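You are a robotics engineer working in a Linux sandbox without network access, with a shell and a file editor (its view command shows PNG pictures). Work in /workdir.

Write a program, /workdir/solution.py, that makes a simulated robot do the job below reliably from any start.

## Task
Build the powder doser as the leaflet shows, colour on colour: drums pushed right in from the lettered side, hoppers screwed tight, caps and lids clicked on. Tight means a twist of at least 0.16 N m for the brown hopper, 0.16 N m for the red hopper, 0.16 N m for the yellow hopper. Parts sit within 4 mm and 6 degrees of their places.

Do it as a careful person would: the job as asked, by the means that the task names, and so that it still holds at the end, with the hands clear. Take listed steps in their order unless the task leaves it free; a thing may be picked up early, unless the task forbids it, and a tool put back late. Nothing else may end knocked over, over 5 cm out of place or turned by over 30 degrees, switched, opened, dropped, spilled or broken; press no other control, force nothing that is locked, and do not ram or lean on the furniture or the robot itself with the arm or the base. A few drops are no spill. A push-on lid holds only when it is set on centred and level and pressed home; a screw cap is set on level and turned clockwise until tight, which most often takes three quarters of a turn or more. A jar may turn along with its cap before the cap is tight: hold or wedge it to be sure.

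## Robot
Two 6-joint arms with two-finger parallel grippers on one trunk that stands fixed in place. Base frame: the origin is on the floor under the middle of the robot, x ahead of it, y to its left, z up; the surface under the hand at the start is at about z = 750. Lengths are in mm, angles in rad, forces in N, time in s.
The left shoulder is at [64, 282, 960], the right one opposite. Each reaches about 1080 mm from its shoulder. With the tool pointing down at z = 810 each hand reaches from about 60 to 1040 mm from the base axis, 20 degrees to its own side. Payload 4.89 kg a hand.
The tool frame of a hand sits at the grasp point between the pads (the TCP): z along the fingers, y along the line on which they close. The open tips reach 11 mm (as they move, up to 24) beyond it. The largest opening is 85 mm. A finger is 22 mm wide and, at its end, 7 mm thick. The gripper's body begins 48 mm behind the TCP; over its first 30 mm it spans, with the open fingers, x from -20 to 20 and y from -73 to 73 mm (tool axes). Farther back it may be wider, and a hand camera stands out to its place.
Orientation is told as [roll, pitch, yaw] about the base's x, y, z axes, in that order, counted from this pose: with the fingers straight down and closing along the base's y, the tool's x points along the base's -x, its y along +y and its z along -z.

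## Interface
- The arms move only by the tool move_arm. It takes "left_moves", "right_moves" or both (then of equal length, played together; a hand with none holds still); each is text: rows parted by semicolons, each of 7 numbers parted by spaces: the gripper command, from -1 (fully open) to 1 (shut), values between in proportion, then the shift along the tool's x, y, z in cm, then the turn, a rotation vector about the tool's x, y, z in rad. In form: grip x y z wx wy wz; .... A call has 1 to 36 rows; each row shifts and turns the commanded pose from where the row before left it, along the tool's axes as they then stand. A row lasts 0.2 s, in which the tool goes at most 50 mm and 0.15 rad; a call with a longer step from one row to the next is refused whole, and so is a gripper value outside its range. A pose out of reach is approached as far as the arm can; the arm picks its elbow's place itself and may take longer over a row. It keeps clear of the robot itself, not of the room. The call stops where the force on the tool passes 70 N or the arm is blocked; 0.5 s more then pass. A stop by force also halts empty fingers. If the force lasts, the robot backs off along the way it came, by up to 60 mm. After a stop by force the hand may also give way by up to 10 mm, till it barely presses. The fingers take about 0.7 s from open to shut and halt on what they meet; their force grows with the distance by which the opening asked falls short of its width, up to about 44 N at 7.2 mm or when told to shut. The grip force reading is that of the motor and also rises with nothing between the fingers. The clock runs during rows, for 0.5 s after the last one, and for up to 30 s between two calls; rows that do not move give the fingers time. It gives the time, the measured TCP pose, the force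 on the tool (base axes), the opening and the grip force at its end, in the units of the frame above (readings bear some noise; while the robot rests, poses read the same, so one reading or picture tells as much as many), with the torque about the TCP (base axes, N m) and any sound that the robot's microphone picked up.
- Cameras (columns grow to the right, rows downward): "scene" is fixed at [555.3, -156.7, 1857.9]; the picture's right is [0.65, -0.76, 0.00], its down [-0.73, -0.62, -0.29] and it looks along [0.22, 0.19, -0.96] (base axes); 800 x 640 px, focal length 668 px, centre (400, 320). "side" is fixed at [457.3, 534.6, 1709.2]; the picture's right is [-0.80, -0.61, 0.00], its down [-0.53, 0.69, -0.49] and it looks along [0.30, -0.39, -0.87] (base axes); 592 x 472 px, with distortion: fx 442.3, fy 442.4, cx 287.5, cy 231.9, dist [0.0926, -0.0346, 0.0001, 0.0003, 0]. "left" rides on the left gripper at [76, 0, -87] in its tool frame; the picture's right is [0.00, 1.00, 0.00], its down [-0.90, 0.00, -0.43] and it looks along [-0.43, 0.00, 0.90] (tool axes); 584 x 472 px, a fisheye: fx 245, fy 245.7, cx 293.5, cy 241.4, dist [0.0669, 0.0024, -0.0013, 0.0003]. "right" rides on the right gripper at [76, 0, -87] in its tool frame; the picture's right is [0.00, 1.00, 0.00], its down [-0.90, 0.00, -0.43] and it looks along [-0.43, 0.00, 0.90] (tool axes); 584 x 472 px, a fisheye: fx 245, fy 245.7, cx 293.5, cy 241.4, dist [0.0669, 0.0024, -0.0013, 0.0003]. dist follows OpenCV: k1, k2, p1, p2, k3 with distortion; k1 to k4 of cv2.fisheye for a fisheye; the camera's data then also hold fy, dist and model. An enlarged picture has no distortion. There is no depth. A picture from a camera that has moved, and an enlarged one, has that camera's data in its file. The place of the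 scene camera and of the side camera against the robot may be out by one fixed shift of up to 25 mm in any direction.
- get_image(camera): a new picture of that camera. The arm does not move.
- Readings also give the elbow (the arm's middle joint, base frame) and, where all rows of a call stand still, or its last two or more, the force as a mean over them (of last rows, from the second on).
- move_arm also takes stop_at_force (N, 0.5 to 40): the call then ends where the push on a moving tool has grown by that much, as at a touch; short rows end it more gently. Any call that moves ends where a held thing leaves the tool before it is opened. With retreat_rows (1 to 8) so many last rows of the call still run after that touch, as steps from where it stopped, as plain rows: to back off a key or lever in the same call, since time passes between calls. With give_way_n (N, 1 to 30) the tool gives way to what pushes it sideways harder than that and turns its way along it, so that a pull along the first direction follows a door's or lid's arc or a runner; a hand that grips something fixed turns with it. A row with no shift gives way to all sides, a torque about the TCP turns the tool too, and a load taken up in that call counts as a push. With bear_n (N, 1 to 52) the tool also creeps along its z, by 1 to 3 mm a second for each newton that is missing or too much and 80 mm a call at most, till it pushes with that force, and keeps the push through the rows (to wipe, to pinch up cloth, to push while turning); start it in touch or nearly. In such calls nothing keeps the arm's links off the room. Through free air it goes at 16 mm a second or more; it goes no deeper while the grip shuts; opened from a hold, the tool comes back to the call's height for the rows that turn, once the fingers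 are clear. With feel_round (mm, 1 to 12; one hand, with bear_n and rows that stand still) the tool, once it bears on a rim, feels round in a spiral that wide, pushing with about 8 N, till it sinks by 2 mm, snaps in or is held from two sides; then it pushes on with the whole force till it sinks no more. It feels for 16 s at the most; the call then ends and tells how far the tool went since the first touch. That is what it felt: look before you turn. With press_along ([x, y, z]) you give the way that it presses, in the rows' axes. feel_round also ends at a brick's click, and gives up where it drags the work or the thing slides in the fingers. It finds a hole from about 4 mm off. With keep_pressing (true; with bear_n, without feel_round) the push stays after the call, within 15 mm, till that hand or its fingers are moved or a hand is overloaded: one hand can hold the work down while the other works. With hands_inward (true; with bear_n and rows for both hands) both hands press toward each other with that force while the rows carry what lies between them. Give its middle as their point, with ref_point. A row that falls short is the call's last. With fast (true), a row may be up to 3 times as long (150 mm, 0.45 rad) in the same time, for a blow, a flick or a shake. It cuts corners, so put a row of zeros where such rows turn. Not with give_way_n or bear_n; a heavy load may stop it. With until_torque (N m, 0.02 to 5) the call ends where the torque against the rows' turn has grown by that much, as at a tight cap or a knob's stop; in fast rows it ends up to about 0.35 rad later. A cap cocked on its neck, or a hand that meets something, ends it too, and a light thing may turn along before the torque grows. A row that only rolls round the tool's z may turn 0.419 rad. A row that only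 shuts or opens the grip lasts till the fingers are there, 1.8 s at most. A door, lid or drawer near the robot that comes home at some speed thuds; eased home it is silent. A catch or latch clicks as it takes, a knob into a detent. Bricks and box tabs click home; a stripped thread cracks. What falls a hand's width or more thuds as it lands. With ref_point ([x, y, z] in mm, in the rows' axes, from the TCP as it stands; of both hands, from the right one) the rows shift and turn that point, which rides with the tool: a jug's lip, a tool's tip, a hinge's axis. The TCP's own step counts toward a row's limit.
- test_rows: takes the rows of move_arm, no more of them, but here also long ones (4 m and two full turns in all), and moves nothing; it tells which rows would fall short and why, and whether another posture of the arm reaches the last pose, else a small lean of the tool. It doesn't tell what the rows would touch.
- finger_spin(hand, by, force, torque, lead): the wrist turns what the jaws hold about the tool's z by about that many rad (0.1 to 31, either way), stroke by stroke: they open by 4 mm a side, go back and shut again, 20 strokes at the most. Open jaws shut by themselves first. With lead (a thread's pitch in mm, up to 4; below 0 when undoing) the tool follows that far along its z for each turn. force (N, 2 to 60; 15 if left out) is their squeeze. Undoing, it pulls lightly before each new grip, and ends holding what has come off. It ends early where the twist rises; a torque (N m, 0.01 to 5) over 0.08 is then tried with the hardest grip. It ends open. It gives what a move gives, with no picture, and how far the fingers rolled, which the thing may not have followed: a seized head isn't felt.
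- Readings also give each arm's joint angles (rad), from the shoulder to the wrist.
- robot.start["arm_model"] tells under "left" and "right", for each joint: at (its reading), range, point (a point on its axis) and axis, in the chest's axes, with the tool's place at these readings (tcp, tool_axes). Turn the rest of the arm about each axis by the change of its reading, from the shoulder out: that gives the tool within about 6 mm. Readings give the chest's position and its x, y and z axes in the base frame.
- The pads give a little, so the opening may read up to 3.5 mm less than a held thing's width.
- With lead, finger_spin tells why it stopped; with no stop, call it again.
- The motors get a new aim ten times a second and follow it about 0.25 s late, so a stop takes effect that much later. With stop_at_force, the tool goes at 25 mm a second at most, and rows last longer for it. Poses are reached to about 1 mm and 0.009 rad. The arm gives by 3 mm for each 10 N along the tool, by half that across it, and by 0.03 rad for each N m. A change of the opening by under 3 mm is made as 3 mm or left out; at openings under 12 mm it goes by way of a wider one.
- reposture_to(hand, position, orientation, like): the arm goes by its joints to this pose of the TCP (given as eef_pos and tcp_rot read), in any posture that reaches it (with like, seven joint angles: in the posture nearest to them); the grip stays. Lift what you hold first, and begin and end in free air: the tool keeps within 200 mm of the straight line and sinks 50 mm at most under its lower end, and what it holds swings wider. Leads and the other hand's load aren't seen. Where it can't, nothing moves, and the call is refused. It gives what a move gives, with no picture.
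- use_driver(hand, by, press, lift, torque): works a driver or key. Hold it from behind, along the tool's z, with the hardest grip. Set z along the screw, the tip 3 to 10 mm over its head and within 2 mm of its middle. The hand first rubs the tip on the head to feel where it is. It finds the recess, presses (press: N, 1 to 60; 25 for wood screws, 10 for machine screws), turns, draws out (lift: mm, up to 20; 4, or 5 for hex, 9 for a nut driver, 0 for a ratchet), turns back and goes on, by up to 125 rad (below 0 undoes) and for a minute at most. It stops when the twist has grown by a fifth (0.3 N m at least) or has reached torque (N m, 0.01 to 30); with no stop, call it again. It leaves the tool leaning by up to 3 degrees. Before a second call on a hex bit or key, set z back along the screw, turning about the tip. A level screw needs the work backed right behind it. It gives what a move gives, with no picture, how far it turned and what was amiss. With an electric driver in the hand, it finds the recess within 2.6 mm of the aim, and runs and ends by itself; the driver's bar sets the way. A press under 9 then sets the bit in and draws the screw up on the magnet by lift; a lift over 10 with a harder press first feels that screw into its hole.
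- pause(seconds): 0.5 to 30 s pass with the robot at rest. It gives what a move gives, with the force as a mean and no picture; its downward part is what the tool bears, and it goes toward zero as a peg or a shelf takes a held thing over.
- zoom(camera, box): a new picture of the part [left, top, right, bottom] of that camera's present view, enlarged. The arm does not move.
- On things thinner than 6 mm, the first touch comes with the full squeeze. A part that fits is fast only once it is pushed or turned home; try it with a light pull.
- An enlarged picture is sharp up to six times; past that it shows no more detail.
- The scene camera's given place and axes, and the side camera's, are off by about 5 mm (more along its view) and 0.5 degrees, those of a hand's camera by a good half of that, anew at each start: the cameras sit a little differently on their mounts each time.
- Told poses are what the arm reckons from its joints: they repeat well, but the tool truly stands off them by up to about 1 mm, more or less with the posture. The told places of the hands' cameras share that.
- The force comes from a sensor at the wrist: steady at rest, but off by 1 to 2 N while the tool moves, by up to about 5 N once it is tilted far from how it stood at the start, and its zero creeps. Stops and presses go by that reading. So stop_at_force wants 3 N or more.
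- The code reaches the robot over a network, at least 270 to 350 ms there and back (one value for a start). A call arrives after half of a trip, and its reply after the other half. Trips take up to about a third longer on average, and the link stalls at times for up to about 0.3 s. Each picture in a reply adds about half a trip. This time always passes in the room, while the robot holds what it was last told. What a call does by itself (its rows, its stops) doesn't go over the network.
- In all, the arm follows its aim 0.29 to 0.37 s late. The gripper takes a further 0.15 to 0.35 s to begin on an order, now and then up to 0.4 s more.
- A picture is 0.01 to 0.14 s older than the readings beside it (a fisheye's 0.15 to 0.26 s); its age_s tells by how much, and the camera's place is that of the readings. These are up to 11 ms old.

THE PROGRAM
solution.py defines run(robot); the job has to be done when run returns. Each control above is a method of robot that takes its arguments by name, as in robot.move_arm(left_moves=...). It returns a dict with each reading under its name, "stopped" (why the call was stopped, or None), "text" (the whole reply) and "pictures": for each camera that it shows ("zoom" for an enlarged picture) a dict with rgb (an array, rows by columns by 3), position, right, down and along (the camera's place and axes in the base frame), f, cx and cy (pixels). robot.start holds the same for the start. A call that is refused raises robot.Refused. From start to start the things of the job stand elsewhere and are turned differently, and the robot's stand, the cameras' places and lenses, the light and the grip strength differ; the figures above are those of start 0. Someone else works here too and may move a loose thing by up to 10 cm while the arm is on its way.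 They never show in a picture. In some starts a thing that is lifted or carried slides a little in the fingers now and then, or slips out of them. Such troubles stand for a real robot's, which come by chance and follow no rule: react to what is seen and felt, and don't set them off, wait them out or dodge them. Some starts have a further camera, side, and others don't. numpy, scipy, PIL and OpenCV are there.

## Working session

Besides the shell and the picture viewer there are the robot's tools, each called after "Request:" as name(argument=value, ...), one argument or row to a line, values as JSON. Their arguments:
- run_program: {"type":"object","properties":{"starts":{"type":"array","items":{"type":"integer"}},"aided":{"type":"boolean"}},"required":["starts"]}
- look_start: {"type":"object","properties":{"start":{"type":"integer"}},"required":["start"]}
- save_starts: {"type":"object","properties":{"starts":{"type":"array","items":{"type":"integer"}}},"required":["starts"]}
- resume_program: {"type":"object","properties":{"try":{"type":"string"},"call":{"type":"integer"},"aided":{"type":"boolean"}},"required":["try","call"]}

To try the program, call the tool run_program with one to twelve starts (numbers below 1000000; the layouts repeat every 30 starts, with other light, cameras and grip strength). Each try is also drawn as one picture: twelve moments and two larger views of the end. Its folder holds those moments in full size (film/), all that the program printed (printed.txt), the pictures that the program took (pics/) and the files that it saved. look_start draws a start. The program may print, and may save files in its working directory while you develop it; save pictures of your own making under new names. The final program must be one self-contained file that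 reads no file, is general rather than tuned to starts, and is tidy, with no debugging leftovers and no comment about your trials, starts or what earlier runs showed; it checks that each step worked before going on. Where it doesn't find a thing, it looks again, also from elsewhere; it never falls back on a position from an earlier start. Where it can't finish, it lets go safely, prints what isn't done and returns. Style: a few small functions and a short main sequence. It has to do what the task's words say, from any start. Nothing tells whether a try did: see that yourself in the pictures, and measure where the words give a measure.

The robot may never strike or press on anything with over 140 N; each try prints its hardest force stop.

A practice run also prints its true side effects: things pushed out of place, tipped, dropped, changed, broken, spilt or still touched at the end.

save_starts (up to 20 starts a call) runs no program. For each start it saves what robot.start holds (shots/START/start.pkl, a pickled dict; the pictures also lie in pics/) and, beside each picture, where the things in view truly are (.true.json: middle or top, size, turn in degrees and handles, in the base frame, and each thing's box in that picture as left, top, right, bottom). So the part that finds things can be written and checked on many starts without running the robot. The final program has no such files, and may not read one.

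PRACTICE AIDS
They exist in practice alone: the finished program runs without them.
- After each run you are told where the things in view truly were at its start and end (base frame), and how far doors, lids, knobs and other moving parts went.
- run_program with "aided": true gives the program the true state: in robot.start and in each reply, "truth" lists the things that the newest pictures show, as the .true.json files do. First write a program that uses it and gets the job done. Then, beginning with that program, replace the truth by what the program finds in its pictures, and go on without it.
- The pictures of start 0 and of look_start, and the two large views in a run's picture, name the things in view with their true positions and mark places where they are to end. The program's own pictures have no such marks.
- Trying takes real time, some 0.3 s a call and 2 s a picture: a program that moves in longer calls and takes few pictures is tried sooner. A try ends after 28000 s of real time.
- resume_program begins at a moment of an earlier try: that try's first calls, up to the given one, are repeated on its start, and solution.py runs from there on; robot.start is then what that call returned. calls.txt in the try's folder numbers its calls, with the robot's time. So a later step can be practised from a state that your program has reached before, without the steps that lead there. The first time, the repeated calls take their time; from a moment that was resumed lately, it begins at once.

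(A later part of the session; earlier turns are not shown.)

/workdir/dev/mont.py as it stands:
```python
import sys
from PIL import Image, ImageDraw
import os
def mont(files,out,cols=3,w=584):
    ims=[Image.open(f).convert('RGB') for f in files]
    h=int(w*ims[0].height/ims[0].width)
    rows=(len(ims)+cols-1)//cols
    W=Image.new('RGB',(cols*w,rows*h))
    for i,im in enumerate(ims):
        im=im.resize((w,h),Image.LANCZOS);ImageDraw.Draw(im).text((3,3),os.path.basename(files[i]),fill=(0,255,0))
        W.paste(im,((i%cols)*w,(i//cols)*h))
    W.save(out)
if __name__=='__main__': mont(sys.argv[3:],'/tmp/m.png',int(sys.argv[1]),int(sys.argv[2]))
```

Request:
run_program(
  starts=[2,4,6,7,10,11,15,16,17,18],
  aided=true,
)

```text
start 2: the program ran to its end; ended at 2728 s after 1158 calls; force stops 0; side effects: none; picture: runs/034_start2/film.png
truly, at the start (base frame, mm): doser plinth middle [833.0, -54.0, 758.0], turned -88.0 degrees; doser bridge middle [968.0, -53.0, 758.0], turned -93.0 degrees; beech upright middle [946.0, 168.0, 813.0], turned -93.0 degrees; beech upright middle [955.0, -265.0, 813.0], turned -90.0 degrees; portion cup middle [692.0, 152.0, 773.0], turned 56.0 degrees; brown valve housing middle [880.0, 162.0, 789.0], turned 98.0 degrees; dosing drum middle [751.0, 273.0, 776.0], turned -93.0 degrees; portion cup middle [966.0, 234.0, 778.0], turned 101.0 degrees; red valve housing middle [666.0, -456.0, 779.0], turned 15.0 degrees; dosing drum middle [653.0, -316.0, 762.0], turned -177.0 degrees; portion cup middle [679.0, -183.0, 768.0], turned -65.0 degrees; yellow valve housing middle [1024.0, -344.0, 779.0], turned 168.0 degrees; dosing drum middle [679.0, -365.0, 762.0], turned -42.0 degrees; black locking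 cap middle [899.0, 341.0, 768.0], turned -118.0 degrees; black locking cap middle [905.0, -362.0, 768.0], turned -163.0 degrees; brown hopper middle [1086.0, 393.0, 778.0], turned 14.0 degrees
truly, at the end (base frame, mm): doser plinth middle [765.0, -50.0, 758.0], turned -100.0 degrees; doser bridge middle [765.0, -50.0, 844.0], turned -100.0 degrees; beech upright middle [791.0, 93.0, 809.0], turned -100.0 degrees; beech upright middle [740.0, -193.0, 809.0], turned -100.0 degrees; portion cup middle [780.0, 33.0, 774.0], turned 85.0 degrees; brown valve housing middle [780.0, 33.0, 866.0], turned -100.0 degrees; dosing drum middle [767.0, 36.0, 868.0], turned -100.0 degrees; portion cup middle [750.0, -134.0, 774.0], turned 132.0 degrees; red valve housing middle [765.0, -50.0, 866.0], turned -100.0 degrees; dosing drum middle [753.0, -48.0, 868.0], turned 80.0 degrees; portion cup middle [766.0, -50.0, 774.0], turned -41.0 degrees; yellow valve housing middle [749.0, -134.0, 866.0], turned -100.0 degrees; dosing drum middle [737.0, -132.0, 868.0], turned 80.0 degrees; black locking cap middle [791.0, 93.0, 861.0], turned -152.0 degrees; black locking cap middle [740.0, -193.0, 861.0], turned -91.0 degrees; brown hopper middle [780.0, 33.0, 925.0], turned 160.0 degrees
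The doser is built.

start 4: the program ran to its end; ended at 3870 s after 1672 calls; force stops 0; side effects: linen napkin was pushed out of place; picture: runs/034_start4/film.png
truly, at the start (base frame, mm): doser plinth middle [845.0, 50.0, 758.0], turned -90.0 degrees; doser bridge middle [963.0, 52.0, 758.0], turned -89.0 degrees; beech upright middle [955.0, 265.0, 813.0], turned -90.0 degrees; beech upright middle [955.0, -165.0, 813.0], turned -90.0 degrees; portion cup middle [729.0, 182.0, 768.0], turned 24.0 degrees; brown valve housing middle [706.0, 53.0, 779.0], turned 129.0 degrees; dosing drum middle [778.0, 314.0, 772.0], turned -59.0 degrees; portion cup middle [975.0, 531.0, 768.0], turned 83.0 degrees; red valve housing middle [690.0, -129.0, 779.0], turned -124.0 degrees; dosing drum middle [766.0, -151.0, 772.0], turned -146.0 degrees; portion cup middle [665.0, -317.0, 768.0], turned 91.0 degrees; yellow valve housing middle [748.0, -436.0, 779.0], turned -22.0 degrees; dosing drum middle [755.0, -295.0, 776.0], turned -90.0 degrees; black locking cap middle [981.0, 397.0, 768.0], turned -123.0 degrees; black locking cap middle [1054.0, -240.0, 758.0], turned 125.0 degrees; brown hopper middle [870.0, 517.0, 780.0], turned 135.0 degrees
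truly, at the end (base frame, mm): doser plinth middle [810.0, 50.0, 758.0], turned -90.0 degrees; doser bridge middle [736.0, 51.0, 805.0], turned -47.0 degrees; beech upright middle [613.0, 133.0, 779.0], turned -49.0 degrees; beech upright middle [807.0, -78.0, 827.0], turned -50.0 degrees; portion cup middle [811.0, 50.0, 774.0], turned 33.0 degrees; brown valve housing middle [697.0, 131.0, 789.0], turned -43.0 degrees; dosing drum middle [590.0, 5.0, 762.0], turned -103.0 degrees; portion cup middle [809.0, 136.0, 774.0], turned 114.0 degrees; red valve housing middle [763.0, 91.0, 792.0], turned -144.0 degrees; dosing drum middle [754.0, 107.0, 793.0], turned 37.0 degrees; portion cup middle [809.0, -34.0, 777.0], turned 115.0 degrees; yellow valve housing middle [986.0, 59.0, 772.0], turned -175.0 degrees; dosing drum middle [755.0, -295.0, 776.0], turned -90.0 degrees; black locking cap middle [651.0, 167.0, 781.0], turned -49.0 degrees; black locking cap middle [845.0, -43.0, 829.0], turned 132.0 degrees; brown hopper middle [820.0, 507.0, 783.0], turned -175.0 degrees
Mishap: the cap is not where it was
Mishap: the bridge is not to be seen
Mishap: the bridge is not to be seen
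Mishap: the bridge is not to be seen
Mishap: the bridge is not to be seen
Mishap: the bridge is not to be seen
Mishap: the bridge is not to be seen
Mishap: the bridge is not to be seen
Not done: bridge, cap, cap, red housing, brown housing, yellow housing, drum, drum, drum, red hopper, brown hopper, yellow hopper, red lid, brown lid, yellow lid

start 6: the program ran to its end; ended at 2259 s after 1129 calls; force stops 0; side effects: none; picture: runs/034_start6/film.png
truly, at the start (base frame, mm): doser plinth middle [749.0, -8.0, 758.0], turned -91.0 degrees; doser bridge middle [865.0, -9.0, 758.0], turned -91.0 degrees; beech upright middle [861.0, 207.0, 813.0], turned -90.0 degrees; beech upright middle [855.0, -215.0, 813.0], turned -90.0 degrees; portion cup middle [611.0, 148.0, 768.0], turned -68.0 degrees; brown valve housing middle [692.0, 235.0, 789.0], turned 27.0 degrees; dosing drum middle [661.0, 302.0, 776.0], turned -90.0 degrees; portion cup middle [955.0, 392.0, 768.0], turned -25.0 degrees; red valve housing middle [690.0, -430.0, 789.0], turned -151.0 degrees; dosing drum middle [571.0, -199.0, 762.0], turned -9.0 degrees; portion cup middle [921.0, -290.0, 768.0], turned -144.0 degrees; yellow valve housing middle [632.0, -137.0, 779.0], turned 17.0 degrees; dosing drum middle [655.0, -345.0, 776.0], turned -90.0 degrees; black locking cap middle [826.0, 304.0, 768.0], turned -89.0 degrees; black locking cap middle [835.0, -307.0, 768.0], turned -86.0 degrees; brown hopper middle [860.0, 403.0, 799.0], turned -90.0 degrees
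truly, at the end (base frame, mm): doser plinth middle [749.0, -8.0, 758.0], turned -91.0 degrees; doser bridge middle [750.0, -8.0, 844.0], turned -91.0 degrees; beech upright middle [753.0, 137.0, 809.0], turned -91.0 degrees; beech upright middle [746.0, -153.0, 809.0], turned -91.0 degrees; portion cup middle [749.0, -8.0, 774.0], turned -74.0 degrees; brown valve housing middle [752.0, 77.0, 866.0], turned -91.0 degrees; dosing drum middle [661.0, 302.0, 776.0], turned -90.0 degrees; portion cup middle [751.0, 76.0, 774.0], turned -4.0 degrees; red valve housing middle [751.0, -8.0, 866.0], turned -1.0 degrees; dosing drum middle [589.0, -9.0, 762.0], turned -75.0 degrees; portion cup middle [747.0, -93.0, 774.0], turned -70.0 degrees; yellow valve housing middle [748.0, -93.0, 866.0], turned -91.0 degrees; dosing drum middle [655.0, -345.0, 776.0], turned -90.0 degrees; black locking cap middle [753.0, 137.0, 861.0], turned -151.0 degrees; black locking cap middle [746.0, -153.0, 861.0], turned -171.0 degrees; brown hopper middle [860.0, 403.0, 799.0], turned -90.0 degrees
Mishap: the brown housing slipped out of the fingers
Mishap: the yellow housing slipped out of the fingers
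Mishap: the drum does not go in
Mishap: the drum does not go in
Mishap: the drum does not go in
Mishap: the drum does not go in
Mishap: the drum does not go in
Mishap: the drum does not go in
Mishap: the drum does not go in
Mishap: the drum does not go in
Not done: drum, drum, drum, red hopper, brown hopper, yellow hopper, red lid, brown lid, yellow lid

start 7: the program ran to its end; ended at 2191 s after 907 calls; force stops 0; side effects: none; picture: runs/034_start7/film.png
truly, at the start (base frame, mm): doser plinth middle [739.0, -46.0, 758.0], turned -93.0 degrees; doser bridge middle [880.0, -45.0, 758.0], turned -93.0 degrees; beech upright middle [842.0, 174.0, 813.0], turned -89.0 degrees; beech upright middle [855.0, -265.0, 813.0], turned -90.0 degrees; portion cup middle [571.0, 152.0, 768.0], turned 122.0 degrees; brown valve housing middle [658.0, 207.0, 789.0], turned -167.0 degrees; dosing drum middle [702.0, 340.0, 772.0], turned -94.0 degrees; portion cup middle [769.0, 411.0, 774.0], turned -6.0 degrees; red valve housing middle [607.0, -43.0, 779.0], turned 174.0 degrees; dosing drum middle [655.0, -345.0, 776.0], turned -90.0 degrees; portion cup middle [592.0, -215.0, 768.0], turned 138.0 degrees; yellow valve housing middle [858.0, -339.0, 789.0], turned -174.0 degrees; dosing drum middle [655.0, -395.0, 776.0], turned -90.0 degrees; black locking cap middle [843.0, 268.0, 768.0], turned 99.0 degrees; black locking cap middle [938.0, -370.0, 758.0], turned -159.0 degrees; brown hopper middle [872.0, 430.0, 780.0], turned 65.0 degrees
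truly, at the end (base frame, mm): doser plinth middle [739.0, -46.0, 758.0], turned -93.0 degrees; doser bridge middle [739.0, -45.0, 844.0], turned -93.0 degrees; beech upright middle [747.0, 99.0, 809.0], turned -93.0 degrees; beech upright middle [731.0, -190.0, 809.0], turned -93.0 degrees; portion cup middle [739.0, -45.0, 774.0], turned 112.0 degrees; brown valve housing middle [743.0, 39.0, 866.0], turned -94.0 degrees; dosing drum middle [730.0, 40.0, 868.0], turned -94.0 degrees; portion cup middle [744.0, 39.0, 774.0], turned -112.0 degrees; red valve housing middle [739.0, -45.0, 866.0], turned -94.0 degrees; dosing drum middle [726.0, -44.0, 868.0], turned -94.0 degrees; portion cup middle [735.0, -131.0, 774.0], turned 162.0 degrees; yellow valve housing middle [734.0, -130.0, 866.0], turned -94.0 degrees; dosing drum middle [721.0, -129.0, 868.0], turned -94.0 degrees; black locking cap middle [747.0, 99.0, 861.0], turned 80.0 degrees; black locking cap middle [731.0, -190.0, 861.0], turned -146.0 degrees; brown hopper middle [743.0, 39.0, 925.0], turned -8.0 degrees
The doser is built.

start 10: the program ran to its end; ended at 1690 s after 758 calls; force stops 0; side effects: none; picture: runs/034_start10/film.png
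truly, at the start (base frame, mm): doser plinth middle [694.0, -53.0, 758.0], turned -85.0 degrees; doser bridge middle [825.0, -50.0, 758.0], turned -90.0 degrees; beech upright middle [808.0, 177.0, 813.0], turned -86.0 degrees; beech upright middle [813.0, -281.0, 813.0], turned -92.0 degrees; portion cup middle [538.0, 40.0, 768.0], turned 4.0 degrees; brown valve housing middle [576.0, 169.0, 789.0], turned 11.0 degrees; dosing drum middle [518.0, 307.0, 762.0], turned -61.0 degrees; portion cup middle [708.0, 413.0, 773.0], turned -64.0 degrees; red valve housing middle [897.0, -434.0, 779.0], turned -152.0 degrees; dosing drum middle [611.0, -354.0, 776.0], turned -92.0 degrees; portion cup middle [534.0, -333.0, 768.0], turned -171.0 degrees; yellow valve housing middle [914.0, -358.0, 779.0], turned -105.0 degrees; dosing drum middle [609.0, -404.0, 776.0], turned -92.0 degrees; black locking cap middle [876.0, 301.0, 758.0], turned -45.0 degrees; black locking cap middle [893.0, -290.0, 758.0], turned 159.0 degrees; brown hopper middle [888.0, 463.0, 778.0], turned 55.0 degrees
truly, at the end (base frame, mm): doser plinth middle [694.0, -53.0, 758.0], turned -85.0 degrees; doser bridge middle [695.0, -53.0, 844.0], turned -85.0 degrees; beech upright middle [682.0, 91.0, 809.0], turned -85.0 degrees; beech upright middle [708.0, -198.0, 809.0], turned -85.0 degrees; portion cup middle [694.0, -54.0, 774.0], turned -14.0 degrees; brown valve housing middle [688.0, 32.0, 866.0], turned -85.0 degrees; dosing drum middle [677.0, 31.0, 868.0], turned -85.0 degrees; portion cup middle [688.0, 32.0, 774.0], turned -147.0 degrees; red valve housing middle [695.0, -53.0, 866.0], turned -86.0 degrees; dosing drum middle [684.0, -54.0, 868.0], turned -86.0 degrees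; portion cup middle [702.0, -138.0, 774.0], turned -130.0 degrees; yellow valve housing middle [703.0, -137.0, 866.0], turned -85.0 degrees; dosing drum middle [660.0, -233.0, 763.0], turned 92.0 degrees; black locking cap middle [682.0, 91.0, 861.0], turned -30.0 degrees; black locking cap middle [708.0, -198.0, 861.0], turned 143.0 degrees; brown hopper middle [888.0, 463.0, 778.0], turned 55.0 degrees
Mishap: the bridge slipped out of the fingers
Mishap: the drum slipped out of the fingers
Mishap: there is no safe way to get at it
Mishap: there is no safe way to get at it
Mishap: there is no safe way to get at it
Mishap: there is no safe way to get at it
Mishap: there is no safe way to get at it
Mishap: there is no safe way to get at it
Mishap: there is no safe way to get at it
Not done: drum, red hopper, brown hopper, yellow hopper, red lid, brown lid, yellow lid

start 11: the program ran to its end; ended at 2327 s after 953 calls; force stops 0; side effects: almond carton was pushed out of place; picture: runs/034_start11/film.png
truly, at the start (base frame, mm): doser plinth middle [724.0, 103.0, 758.0], turned -87.0 degrees; doser bridge middle [871.0, 100.0, 758.0], turned -89.0 degrees; beech upright middle [855.0, 315.0, 813.0], turned -90.0 degrees; beech upright middle [863.0, -110.0, 813.0], turned -90.0 degrees; portion cup middle [590.0, 189.0, 768.0], turned 57.0 degrees; brown valve housing middle [931.0, 486.0, 779.0], turned -89.0 degrees; dosing drum middle [656.0, 410.0, 776.0], turned -90.0 degrees; portion cup middle [622.0, 589.0, 768.0], turned -148.0 degrees; red valve housing middle [555.0, -273.0, 779.0], turned -79.0 degrees; dosing drum middle [574.0, -139.0, 762.0], turned 8.0 degrees; portion cup middle [630.0, -388.0, 768.0], turned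 45.0 degrees; yellow valve housing middle [616.0, -20.0, 779.0], turned 164.0 degrees; dosing drum middle [664.0, -240.0, 776.0], turned -90.0 degrees; black locking cap middle [887.0, 419.0, 768.0], turned 20.0 degrees; black locking cap middle [789.0, -188.0, 768.0], turned -150.0 degrees; brown hopper middle [829.0, 565.0, 778.0], turned 111.0 degrees
truly, at the end (base frame, mm): doser plinth middle [724.0, 103.0, 758.0], turned -87.0 degrees; doser bridge middle [724.0, 102.0, 844.0], turned -87.0 degrees; beech upright middle [716.0, 248.0, 809.0], turned -87.0 degrees; beech upright middle [732.0, -42.0, 809.0], turned -87.0 degrees; portion cup middle [724.0, 103.0, 774.0], turned 53.0 degrees; brown valve housing middle [720.0, 188.0, 866.0], turned -87.0 degrees; dosing drum middle [706.0, 187.0, 868.0], turned -87.0 degrees; portion cup middle [719.0, 188.0, 774.0], turned 152.0 degrees; red valve housing middle [725.0, 102.0, 866.0], turned -87.0 degrees; dosing drum middle [713.0, 102.0, 868.0], turned -87.0 degrees; portion cup middle [729.0, 18.0, 774.0], turned 83.0 degrees; yellow valve housing middle [729.0, 17.0, 866.0], turned -88.0 degrees; dosing drum middle [717.0, 17.0, 868.0], turned -88.0 degrees; black locking cap middle [716.0, 248.0, 861.0], turned -6.0 degrees; black locking cap middle [732.0, -42.0, 861.0], turned -95.0 degrees; brown hopper middle [720.0, 188.0, 925.0], turned 22.0 degrees
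Mishap: the brown hopper slipped out of the fingers
The doser is built.

start 15: the program ran to its end; ended at 2214 s after 908 calls; force stops 0; side effects: none; picture: runs/034_start15/film.png
truly, at the start (base frame, mm): doser plinth middle [745.0, 50.0, 758.0], turned -90.0 degrees; doser bridge middle [881.0, 59.0, 758.0], turned -93.0 degrees; beech upright middle [840.0, 281.0, 813.0], turned -93.0 degrees; beech upright middle [860.0, -180.0, 813.0], turned -95.0 degrees; portion cup middle [566.0, 189.0, 768.0], turned -145.0 degrees; brown valve housing middle [631.0, -13.0, 779.0], turned -31.0 degrees; dosing drum middle [683.0, 420.0, 772.0], turned -171.0 degrees; portion cup middle [761.0, 501.0, 778.0], turned 142.0 degrees; red valve housing middle [952.0, -302.0, 779.0], turned -111.0 degrees; dosing drum middle [654.0, -241.0, 776.0], turned -95.0 degrees; portion cup middle [723.0, -169.0, 778.0], turned -80.0 degrees; yellow valve housing middle [562.0, -185.0, 779.0], turned 97.0 degrees; dosing drum middle [649.0, -290.0, 776.0], turned -95.0 degrees; black locking cap middle [815.0, 378.0, 768.0], turned 35.0 degrees; black locking cap middle [796.0, -258.0, 768.0], turned 15.0 degrees; brown hopper middle [867.0, 472.0, 788.0], turned 157.0 degrees
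truly, at the end (base frame, mm): doser plinth middle [745.0, 50.0, 758.0], turned -90.0 degrees; doser bridge middle [746.0, 50.0, 844.0], turned -90.0 degrees; beech upright middle [745.0, 195.0, 809.0], turned -90.0 degrees; beech upright middle [745.0, -95.0, 809.0], turned -90.0 degrees; portion cup middle [745.0, 50.0, 774.0], turned -145.0 degrees; brown valve housing middle [747.0, 135.0, 866.0], turned -90.0 degrees; dosing drum middle [735.0, 135.0, 868.0], turned -90.0 degrees; portion cup middle [745.0, 135.0, 774.0], turned 101.0 degrees; red valve housing middle [746.0, 50.0, 866.0], turned -92.0 degrees; dosing drum middle [734.0, 51.0, 868.0], turned -92.0 degrees; portion cup middle [746.0, -35.0, 774.0], turned -58.0 degrees; yellow valve housing middle [747.0, -35.0, 866.0], turned -91.0 degrees; dosing drum middle [735.0, -35.0, 868.0], turned -91.0 degrees; black locking cap middle [745.0, 195.0, 861.0], turned 97.0 degrees; black locking cap middle [745.0, -95.0, 861.0], turned 53.0 degrees; brown hopper middle [747.0, 135.0, 925.0], turned -54.0 degrees
The doser is built.

start 16: the program ran to its end; ended at 2703 s after 1098 calls; force stops 0; side effects: none; picture: runs/034_start16/film.png
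truly, at the start (base frame, mm): doser plinth middle [745.0, 50.0, 758.0], turned -90.0 degrees; doser bridge middle [872.0, 49.0, 758.0], turned -92.0 degrees; beech upright middle [844.0, 262.0, 813.0], turned -93.0 degrees; beech upright middle [855.0, -165.0, 813.0], turned -90.0 degrees; portion cup middle [597.0, 17.0, 768.0], turned -89.0 degrees; brown valve housing middle [875.0, 546.0, 779.0], turned -120.0 degrees; dosing drum middle [619.0, 348.0, 770.0], turned -102.0 degrees; portion cup middle [728.0, 464.0, 778.0], turned -92.0 degrees; red valve housing middle [634.0, -103.0, 779.0], turned -87.0 degrees; dosing drum middle [592.0, -215.0, 762.0], turned -106.0 degrees; portion cup middle [669.0, -189.0, 778.0], turned -66.0 degrees; yellow valve housing middle [780.0, -160.0, 789.0], turned 34.0 degrees; dosing drum middle [602.0, -275.0, 762.0], turned -20.0 degrees; black locking cap middle [852.0, 386.0, 768.0], turned -93.0 degrees; black locking cap middle [803.0, -228.0, 768.0], turned -153.0 degrees; brown hopper middle [871.0, 443.0, 788.0], turned -172.0 degrees
truly, at the end (base frame, mm): doser plinth middle [743.0, 49.0, 758.0], turned -90.0 degrees; doser bridge middle [744.0, 49.0, 844.0], turned -90.0 degrees; beech upright middle [744.0, 194.0, 809.0], turned -90.0 degrees; beech upright middle [743.0, -96.0, 809.0], turned -90.0 degrees; portion cup middle [745.0, 50.0, 774.0], turned -109.0 degrees; brown valve housing middle [744.0, 134.0, 866.0], turned -91.0 degrees; dosing drum middle [733.0, 134.0, 868.0], turned -91.0 degrees; portion cup middle [745.0, 134.0, 774.0], turned -115.0 degrees; red valve housing middle [744.0, 49.0, 866.0], turned -90.0 degrees; dosing drum middle [732.0, 49.0, 868.0], turned -90.0 degrees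; portion cup middle [744.0, -36.0, 774.0], turned -89.0 degrees; yellow valve housing middle [743.0, -36.0, 866.0], turned -91.0 degrees; dosing drum middle [732.0, -36.0, 868.0], turned -91.0 degrees; black locking cap middle [744.0, 194.0, 861.0], turned -86.0 degrees; black locking cap middle [743.0, -96.0, 861.0], turned -96.0 degrees; brown hopper middle [744.0, 134.0, 925.0], turned -48.0 degrees
Mishap: the bridge does not go in
Mishap: the red lid slipped out of the fingers
The doser is built.

start 17: the program ran to its end; ended at 2255 s after 905 calls; force stops 0; side effects: none; picture: runs/034_start17/film.png
truly, at the start (base frame, mm): doser plinth middle [745.0, 1.0, 758.0], turned -87.0 degrees; doser bridge middle [879.0, 14.0, 758.0], turned -88.0 degrees; beech upright middle [854.0, 236.0, 813.0], turned -89.0 degrees; beech upright middle [855.0, -215.0, 813.0], turned -90.0 degrees; portion cup middle [611.0, 186.0, 773.0], turned -137.0 degrees; brown valve housing middle [735.0, 255.0, 789.0], turned 112.0 degrees; dosing drum middle [653.0, 327.0, 776.0], turned -89.0 degrees; portion cup middle [820.0, 410.0, 778.0], turned 125.0 degrees; red valve housing middle [927.0, -280.0, 779.0], turned 105.0 degrees; dosing drum middle [568.0, -298.0, 762.0], turned 126.0 degrees; portion cup middle [582.0, -224.0, 768.0], turned -96.0 degrees; yellow valve housing middle [582.0, -150.0, 779.0], turned -129.0 degrees; dosing drum middle [655.0, -345.0, 776.0], turned -90.0 degrees; black locking cap middle [845.0, 336.0, 768.0], turned -133.0 degrees; black locking cap middle [799.0, -290.0, 768.0], turned -9.0 degrees; brown hopper middle [913.0, 410.0, 778.0], turned -94.0 degrees
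truly, at the end (base frame, mm): doser plinth middle [744.0, 1.0, 758.0], turned -87.0 degrees; doser bridge middle [744.0, 1.0, 844.0], turned -88.0 degrees; beech upright middle [738.0, 146.0, 809.0], turned -87.0 degrees; beech upright middle [751.0, -144.0, 809.0], turned -87.0 degrees; portion cup middle [746.0, 2.0, 774.0], turned -143.0 degrees; brown valve housing middle [741.0, 86.0, 866.0], turned -88.0 degrees; dosing drum middle [730.0, 85.0, 868.0], turned -88.0 degrees; portion cup middle [741.0, 87.0, 774.0], turned 84.0 degrees; red valve housing middle [744.0, 1.0, 866.0], turned -90.0 degrees; dosing drum middle [733.0, 1.0, 868.0], turned -90.0 degrees; portion cup middle [749.0, -84.0, 774.0], turned -139.0 degrees; yellow valve housing middle [747.0, -84.0, 866.0], turned -88.0 degrees; dosing drum middle [735.0, -84.0, 868.0], turned -88.0 degrees; black locking cap middle [738.0, 146.0, 861.0], turned -129.0 degrees; black locking cap middle [751.0, -144.0, 861.0], turned 10.0 degrees; brown hopper middle [741.0, 86.0, 925.0], turned -56.0 degrees
Mishap: the cup is not where it was
The doser is built.

start 18: the program ran to its end; ended at 2423 s after 996 calls; force stops 0; side effects: none; picture: runs/034_start18/film.png
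truly, at the start (base frame, mm): doser plinth middle [782.0, 103.0, 758.0], turned -88.0 degrees; doser bridge middle [921.0, 112.0, 758.0], turned -90.0 degrees; beech upright middle [905.0, 315.0, 813.0], turned -90.0 degrees; beech upright middle [905.0, -115.0, 813.0], turned -90.0 degrees; portion cup middle [627.0, 216.0, 768.0], turned -122.0 degrees; brown valve housing middle [875.0, 385.0, 789.0], turned 86.0 degrees; dosing drum middle [705.0, 410.0, 776.0], turned -90.0 degrees; portion cup middle [629.0, 309.0, 768.0], turned 108.0 degrees; red valve housing middle [613.0, -266.0, 779.0], turned -50.0 degrees; dosing drum middle [704.0, -153.0, 772.0], turned -165.0 degrees; portion cup middle [613.0, -170.0, 768.0], turned -47.0 degrees; yellow valve housing middle [675.0, -61.0, 779.0], turned -7.0 degrees; dosing drum middle [705.0, -245.0, 776.0], turned -90.0 degrees; black locking cap middle [953.0, 425.0, 758.0], turned -79.0 degrees; black locking cap middle [935.0, -190.0, 768.0], turned 159.0 degrees; brown hopper middle [992.0, 497.0, 778.0], turned 92.0 degrees
truly, at the end (base frame, mm): doser plinth middle [782.0, 102.0, 758.0], turned -88.0 degrees; doser bridge middle [783.0, 102.0, 844.0], turned -87.0 degrees; beech upright middle [777.0, 247.0, 809.0], turned -87.0 degrees; beech upright middle [788.0, -43.0, 809.0], turned -87.0 degrees; portion cup middle [782.0, 102.0, 774.0], turned -135.0 degrees; brown valve housing middle [778.0, 187.0, 866.0], turned -87.0 degrees; dosing drum middle [765.0, 186.0, 868.0], turned -87.0 degrees; portion cup middle [779.0, 188.0, 774.0], turned 77.0 degrees; red valve housing middle [783.0, 103.0, 866.0], turned -87.0 degrees; dosing drum middle [771.0, 102.0, 868.0], turned -87.0 degrees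; portion cup middle [786.0, 18.0, 774.0], turned -22.0 degrees; yellow valve housing middle [787.0, 18.0, 866.0], turned -89.0 degrees; dosing drum middle [775.0, 17.0, 868.0], turned -89.0 degrees; black locking cap middle [777.0, 248.0, 861.0], turned -92.0 degrees; black locking cap middle [788.0, -43.0, 861.0], turned 161.0 degrees; brown hopper middle [778.0, 187.0, 925.0], turned -21.0 degrees
The doser is built.
```

```bash
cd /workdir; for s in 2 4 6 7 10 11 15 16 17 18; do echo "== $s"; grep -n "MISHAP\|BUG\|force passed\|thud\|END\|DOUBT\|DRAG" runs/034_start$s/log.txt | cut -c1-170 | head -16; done
```

```text
== 2
19:   159 c90 p42 DRAG plinth 26.0
30:   253 c117 p53 DRAG bridge 38.72693991432254
572:  2727 c1158 p372 END wall 3764 cpu 208 mem 303
== 4
29:   228 c108 p46 DRAG plinth 38.0
38:   263 c124 p51 DRAG bridge 45.88396882229847
438:  1639 c707 p210 MISHAP the cap is not where it was
459:  1896 c815 p259 MISHAP the bridge is not to be seen
471:  2112 c910 p303 MISHAP the bridge is not to be seen
483:  2320 c1004 p347 MISHAP the bridge is not to be seen
499:  2549 c1106 p395 MISHAP the bridge is not to be seen
520:  3005 c1296 p483 MISHAP the bridge is not to be seen
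541:  3426 c1482 p571 MISHAP the bridge is not to be seen
560:  3859 c1668 p657 MISHAP the bridge is not to be seen
562:  3870 c1672 p657 END wall 5402 cpu 352 mem 303
== 6
220:   868 c390 p136 MISHAP the brown housing slipped out of the fingers
251:  1006 c446 p155 MISHAP the yellow housing slipped out of the fingers
304:  1236 c558 p180 MISHAP the drum does not go in
342:  1379 c638 p192 MISHAP the drum does not go in
380:  1520 c717 p204 MISHAP the drum does not go in
418:  1661 c797 p216 MISHAP the drum does not go in
456:  1803 c876 p228 MISHAP the drum does not go in
494:  1943 c955 p240 MISHAP the drum does not go in
532:  2088 c1036 p252 MISHAP the drum does not go in
570:  2231 c1117 p264 MISHAP the drum does not go in
577:  2259 c1129 p265 END wall 3952 cpu 179 mem 304
== 7
526:  2190 c907 p269 END wall 3361 cpu 171 mem 303
== 10
118:   494 c236 p87 MISHAP the bridge slipped out of the fingers
337:  1456 c674 p229      move_arm {} stopped in row 7 (right hand): the held thing left the tool; the commanded pose is now the measured one heard: thud
338:  1456 c674 p229 MISHAP the drum slipped out of the fingers
344:  1516 c696 p239 MISHAP there is no safe way to get at it
348:  1544 c706 p243 MISHAP there is no safe way to get at it
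352:  1571 c716 p247 MISHAP there is no safe way to get at it
356:  1600 c726 p251 MISHAP there is no safe way to get at it
360:  1628 c736 p255 MISHAP there is no safe way to get at it
364:  1655 c746 p259 MISHAP there is no safe way to get at it
368:  1676 c754 p262 MISHAP there is no safe way to get at it
370:  1689 c758 p262 END wall 2127 cpu 171 mem 304
== 11
406:  1667 c714 p210 MISHAP the brown hopper slipped out of the fingers
561:  2327 c953 p279 END wall 3610 cpu 178 mem 304
== 15
532:  2214 c908 p265 END wall 3487 cpu 166 mem 304
== 16
165:   743 c306 p94 MISHAP the bridge does not go in
546:  2274 c911 p256 MISHAP the red lid slipped out of the fingers
667:  2703 c1098 p311 END wall 4091 cpu 182 mem 304
== 17
44:   268 c125 p55 MISHAP the cup is not where it was
530:  2254 c905 p274 END wall 3443 cpu 171 mem 303
== 18
22:   195 c94 p44 DRAG bridge 8.33462190698458
584:  2423 c996 p291 END wall 3691 cpu 182 mem 303
```

View /workdir/runs/034_start4/film.png

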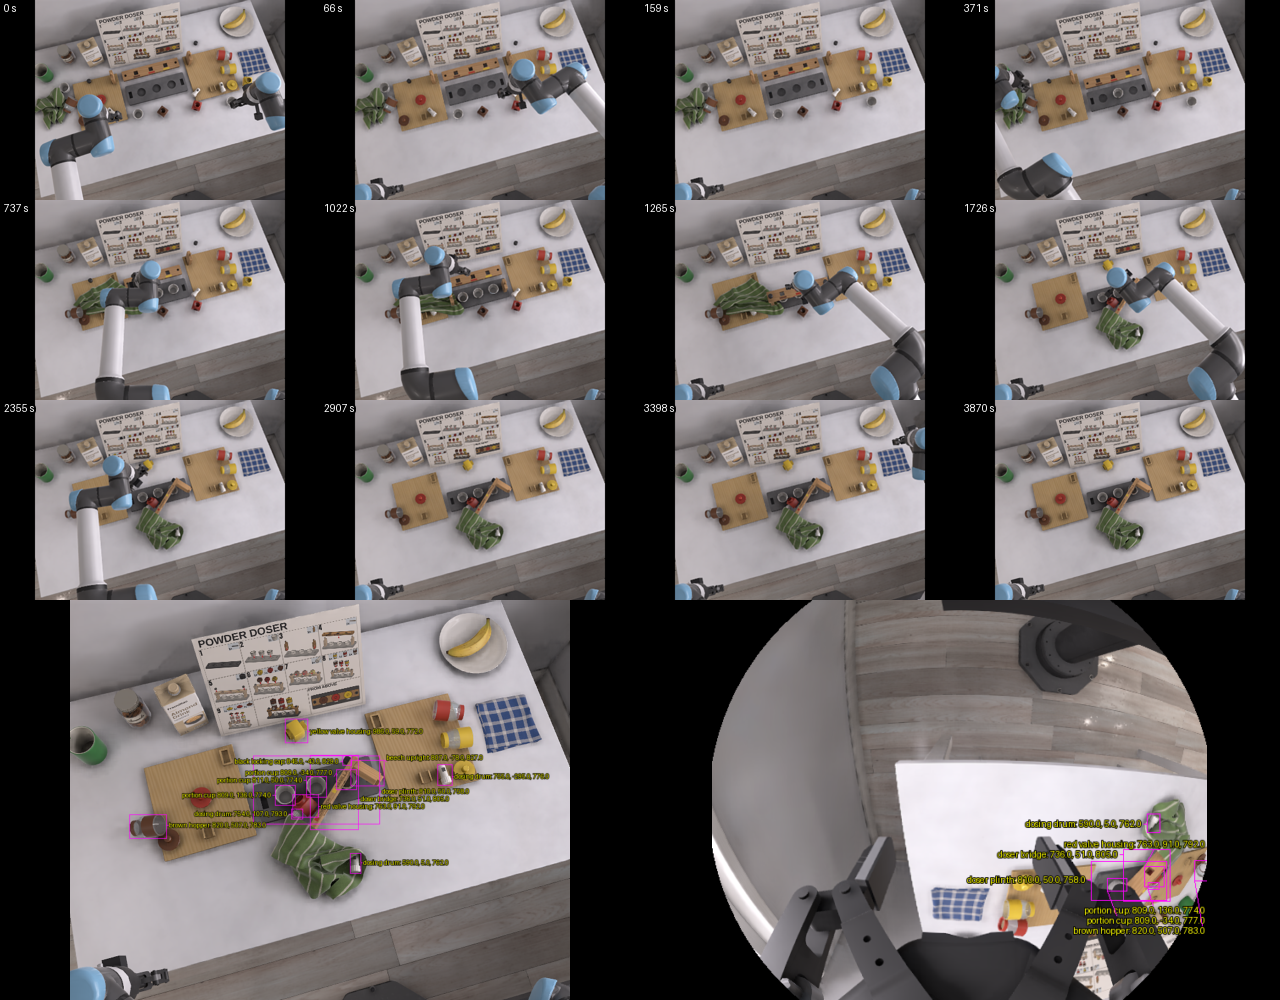

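```bash
cd /workdir; sed -n 44,125p runs/034_start4/log.txt | cut -c1-175 | grep -v "cost \|STEP"
```

```text
   301 c140 p56   examine cup r0.65 n2 [585.2   1.2 748.9] [ 0.1 -0.1 -0.2] moved 0.7 true-err [-0.9  0.1 -1.2]
   305 c142 p57   refit cup True r0.64 n274 moved [-0.1 -0.2  0. ] 0.0 true-err [-1.  -0.1 -1.2]
   312 c145 p57   clasp left cup gap 53.2/53.4 lean 0.01 [585.3   1.  789.5] F [0.  0.3 0.1]
   316 c147 p57   lifted [ 0.  0. 42.]
   316 c148 p58   in hand cup r0.60  slid [-0.2  0.3 -0.3] [ 0. -1. -0.] true-err [-0.2  0.2 -1.6]
   316 c148 p58   outlook [0. 0. 0.] lean 0.02
   321 c150 p59   in hand cup r0.71  slid [ 0.2 -0.1 -0.6] [-0.  0. -0.] true-err [-0.4  0.4 -0.9]
   321 c150 p59   refit plinth True r0.83 n494 moved [ 0.3 -0.4  0. ] 0.4 true-err [-0.9  0.  -0. ]
   324 c152 p60   in hand cup r0.70  slid [ 0.   0.2 -0.1] [-0.  0. -0.] true-err [-0.8 -0.2 -1.3]
   324 c152 p60   refit plinth True r0.81 n919 moved [ 0.   0.1 -0.1] 0.0 true-err [-0.9  0.1 -0.1]
   331 c155 p60   feel join True short [0.5 0.3 2.8] F [-0.2  0.3 -0.3] lean 0.02 [-0.24  0.6   0.18]
   342 c161 p62   refit plinth True r0.81 n436 moved [ 0.   0.1 -0. ] 0.1 true-err [-0.8  0.2 -0.2]
   342 c161 p62   examine cup r0.72 n2 [809.9  50.2 755.3] [-1.  -0.1 15.1] moved 2.0 true-err [-0.3  0.5 -0.8]
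   342 c161 p62   seat cup out/aside/angle [-0.49  0.66  0.96] fast True
   352 c165 p64   examine cup r0.58 n2 [974.7 530.9 749.1] [ 0.4 -0.4 -4. ] moved 2.1 true-err [-0.4 -0.2 -1. ]
   358 c167 p65   refit cup True r0.47 n268 moved [-0.1 -0.   0. ] 0.0 true-err [-0.5 -0.3 -1. ]
   366 c170 p65   clasp left cup gap 53.6/53.4 lean 0.26 [973.1 533.8 794.8] F [ 1.  -0.1  2.9]
   371 c172 p65   lifted [  0. -20.  41.]
   371 c173 p66   in hand cup r0.47  slid [-1.2 -0.2  1. ] [ 0.1 -1.5 -0. ] true-err [ 0.2 -0.5 -1.5]
   371 c173 p66   outlook [0. 0. 0.] lean 0.24
   376 c175 p67   in hand cup r0.47  slid [ 0.2 -0.3 -0. ] [-0.   0.7  0. ] true-err [-0.  -0.5 -1.2]
   376 c175 p67   refit plinth True r0.51 n505 moved [-0.1 -0.1 -0.2] 0.1 true-err [-0.9  0.  -0.4]
   380 c177 p68   in hand cup r0.50  slid [ 0.1  0.6 -1.1] [ 0.1 -0.  -0. ] true-err [-0.5 -0.3 -1.1]
   380 c177 p68   refit plinth True r0.48 n933 moved [ 0.2 -0.  -0. ] 0.0 true-err [-0.7  0.  -0.4]
   387 c180 p68   feel join True short [-0.2 -0.3  3.2] F [ 1.6 -0.5 -0.4] lean 0.25 [0.24 0.32 0.1 ]
   398 c186 p70   refit plinth True r0.48 n453 moved [-0.2 -0.1  0.2] 0.1 true-err [-1.  -0.1 -0.1]
   398 c186 p70   examine cup r0.64 n2 [809.1 134.6 755.6] [-0.9 -0.  30.1] moved 1.5 true-err [-0.1 -0.2 -0.5]
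   398 c186 p70   seat cup out/aside/angle [-0.31  0.19  0.96] fast True
   411 c191 p72   examine cup r0.64 n2 [ 665.4 -315.6  749.5] [ 1.2  0.1 -8.1] moved 7.3 true-err [ 0.4  1.  -0.6]
   417 c193 p73   refit cup True r0.60 n274 moved [ 0.4 -0.3 -0. ] 0.1 true-err [ 0.8  0.6 -0.6]
   424 c196 p73   clasp right cup gap 53.6/53.4 lean 0.02 [ 666.2 -316.9  790.4] F [0.6 0.2 0. ]
   429 c198 p73   lifted [-0.  0. 42.]
   429 c199 p74   in hand cup r0.60  slid [ 0.4  0.3 -0.6] [ 0.  -1.5  0. ] true-err [ 0.6  1.1 -0.4]
   429 c199 p74   outlook [0. 0. 0.] lean 0.03
   433 c201 p75   in hand cup r0.67  slid [-0.1 -0.1 -0.1] [0.1 0.  0. ] true-err [ 0.3  1.2 -0.5]
   433 c201 p75   refit plinth True r0.84 n384 moved [1.5 1.3 0.1] 0.1 true-err [ 0.6  1.2 -0.1]
   436 c203 p76   in hand cup r0.65  slid [-0.1  0.3 -0. ] [0.1 0.1 0. ] true-err [0.2 1.  0.1]
   436 c203 p76   refit plinth True r0.85 n757 moved [-0.1  0.1  0.1] 0.1 true-err [0.5 1.2 0. ]
   444 c206 p76   feel join True short [0.3 0.9 3.7] F [ 0.6 -0.3 -0.1] lean 0.02 [0.73 0.9  0.31]
   454 c212 p78   refit plinth True r0.78 n438 moved [-0.4  0.1  0.2] 0.0 true-err [0.1 1.4 0.2]
   454 c212 p78   examine cup r0.65 n2 [811.4 -33.1 755.9] [-0.  -1.4 15.1] moved 2.4 true-err [-0.   1.8 -0.2]
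   454 c212 p78   seat cup out/aside/angle [-0.41  0.85  1.35] fast True
   469 c217 p80   examine upright r0.72 n2 [954.8 264.7 769.9] [-0.1 -0.1 -0. ] moved 1.1 true-err [-0.3 -0.2 -0.1]
   476 c219 p81   refit upright True r0.74 n208 moved [-0.1  0.1 -0.1] 0.0 true-err [-0.4 -0.  -0.2]
   483 c222 p81   clasp left upright gap 16.0/16.0 lean 0.27 [952.  265.6 832.3] F [ 0.9 -0.6 -0.5]
   487 c224 p81   lifted [20.  0. 42.]
   487 c225 p82   in hand upright r0.64  slid [-0.3  0.5  0.9] [0.  1.4 0.1] true-err [ 0.5  0.  -0.8]
   487 c225 p82   outlook [0. 0. 0.] lean 0.29
   491 c227 p83   in hand upright r0.68  slid [-0.4  0.2  0.4] [ 0.1  0.8 -0. ] true-err [ 0.9 -0.3 -0.7]
   491 c227 p83   refit plinth True r0.50 n423 moved [-1.4 -1.  -0.3] 0.1 true-err [-1.4  0.3 -0.1]
   494 c229 p84   in hand upright r0.68  slid [-0.  -0.   0.3] [-0.   0.3 -0. ] true-err [ 1.1  0.3 -1.4]
   494 c229 p84   refit plinth True r0.50 n757 moved [ 0.2 -0.2 -0.2] 0.0 true-err [-1.2  0.1 -0.3]
   500 c232 p84   feel join True short [ 0.8 -0.  12. ] F [ 1.4 -0.3  0.1] lean 0.31 [9.02 0.75 0.24]
   517 c233 p84      move_arm {'bear_n': 10, 'feel_round': 3, 'press_along': [0.3007087188262476, -0.005000616702435893, 0.9537029203344591]} None the left tool went since the
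   517 c233 p84   wriggle [7.36 1.5  0.99]
   523 c237 p84   feel join True short [-0.  -0.4 11.6] F [ 0.7 -0.2 -0.1] lean 0.31 [8.64 1.58 0.25]
   541 c238 p84      move_arm {'bear_n': 10, 'feel_round': 3, 'press_along': [0.3045218283323074, -0.004040760666135018, 0.9524967865155197]} None the left tool went since the
   541 c238 p84   wriggle [7.12 1.5  1.06]
   547 c242 p84   feel join True short [ 0.1 -0.2 12.1] F [ 0.8 -0.3  1.2] lean 0.30 [9.11 1.49 0.15]
   562 c243 p84      move_arm {'bear_n': 10, 'feel_round': 3, 'press_along': [0.29975573497590047, -0.0021383450373572083, 0.9540135883883223]} stopped in row 3 (left hand): i
   562 c243 p84   wriggle [1.66 1.24 0.69]
   572 c249 p86   refit plinth True r0.51 n539 moved [ 0.3 -0.1  0.2] 0.0 true-err [-0.9  0.  -0.1]
   572 c249 p86   examine upright r0.69 n2 [808.9 195.2 770.3] [-0.2 -0.8  0.3] moved 3.2 true-err [-0.6  0.3  0.3]
   577 c251 p87   refit upright True r0.81 n213 moved [ 0. -0. -0.] 0.4 true-err [-0.6  0.3  0.2]
   584 c254 p87   clasp left upright gap 16.0/16.0 lean 0.02 [808.3 195.3 833.2] F [ 0.  -0.4 -0.1]
```

```bash
cd /workdir; cat dev/pics.py dev/v_rec.py
```

```text
import sys,glob,os
sys.path.insert(0,'/workdir/dev')
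from mont import mont
run=sys.argv[1];cols=int(sys.argv[2]);w=int(sys.argv[3])
fs=sorted(glob.glob(f'/workdir/runs/{run}/pics/*zoom.png'),key=lambda p:int(os.path.basename(p).split('_')[0]))
mont([fs[int(i)] for i in sys.argv[4:]],'/tmp/m.png',cols,w)
# usage: v_rec.py RUN:PIC[:tag[:kind]] ...   overlays of logged fits
exec(open('/workdir/dev/off.py').read())
ims=[]
for a in sys.argv[1:]:
    run,pic,*rest=a.split(':');r=rec_of(run,int(pic),*[x or None for x in rest]);vs=rec_views(run,r);k=KINDS[r[1]]
    print(a,r[0],r[1],r[2],'support %.2f n%d painted %.2f'%(support(k.solid,r[3],vs).mean(),len(support(k.solid,r[3],vs)),painted(k.solid,r[2],r[3],vs)),[ '%.2f'%v.white for v in vs])
    for v in vs[-2:]:
        im=np.clip(v.image/(v.white*v.camera.cast)*200,0,255).astype(np.uint8);im[v.free==0]//=2
        p,t=outline(k.solid,r[3],v)
        if len(p)>5:
            _,off,st,w=v.edges_near(apply(r[3],p),t@r[3][:3,:3].T,1.2);g=st*np.exp(-(2*off/w)**2)
            for u,s in zip(v.project(apply(r[3],p)),g): cv2.circle(im,tuple(np.rint(u*8).astype(int)),10,(0,255,0) if s>.35 else (255,0,255),-1,cv2.LINE_AA,3)
        ims.append(cv2.resize(im,(440,440),interpolation=cv2.INTER_AREA))
sheet(ims,3)
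```

```bash
cd /workdir; python dev/pics.py 034_start4 3 460 62 63 64 65 66 68
```

```text
(no output)
```

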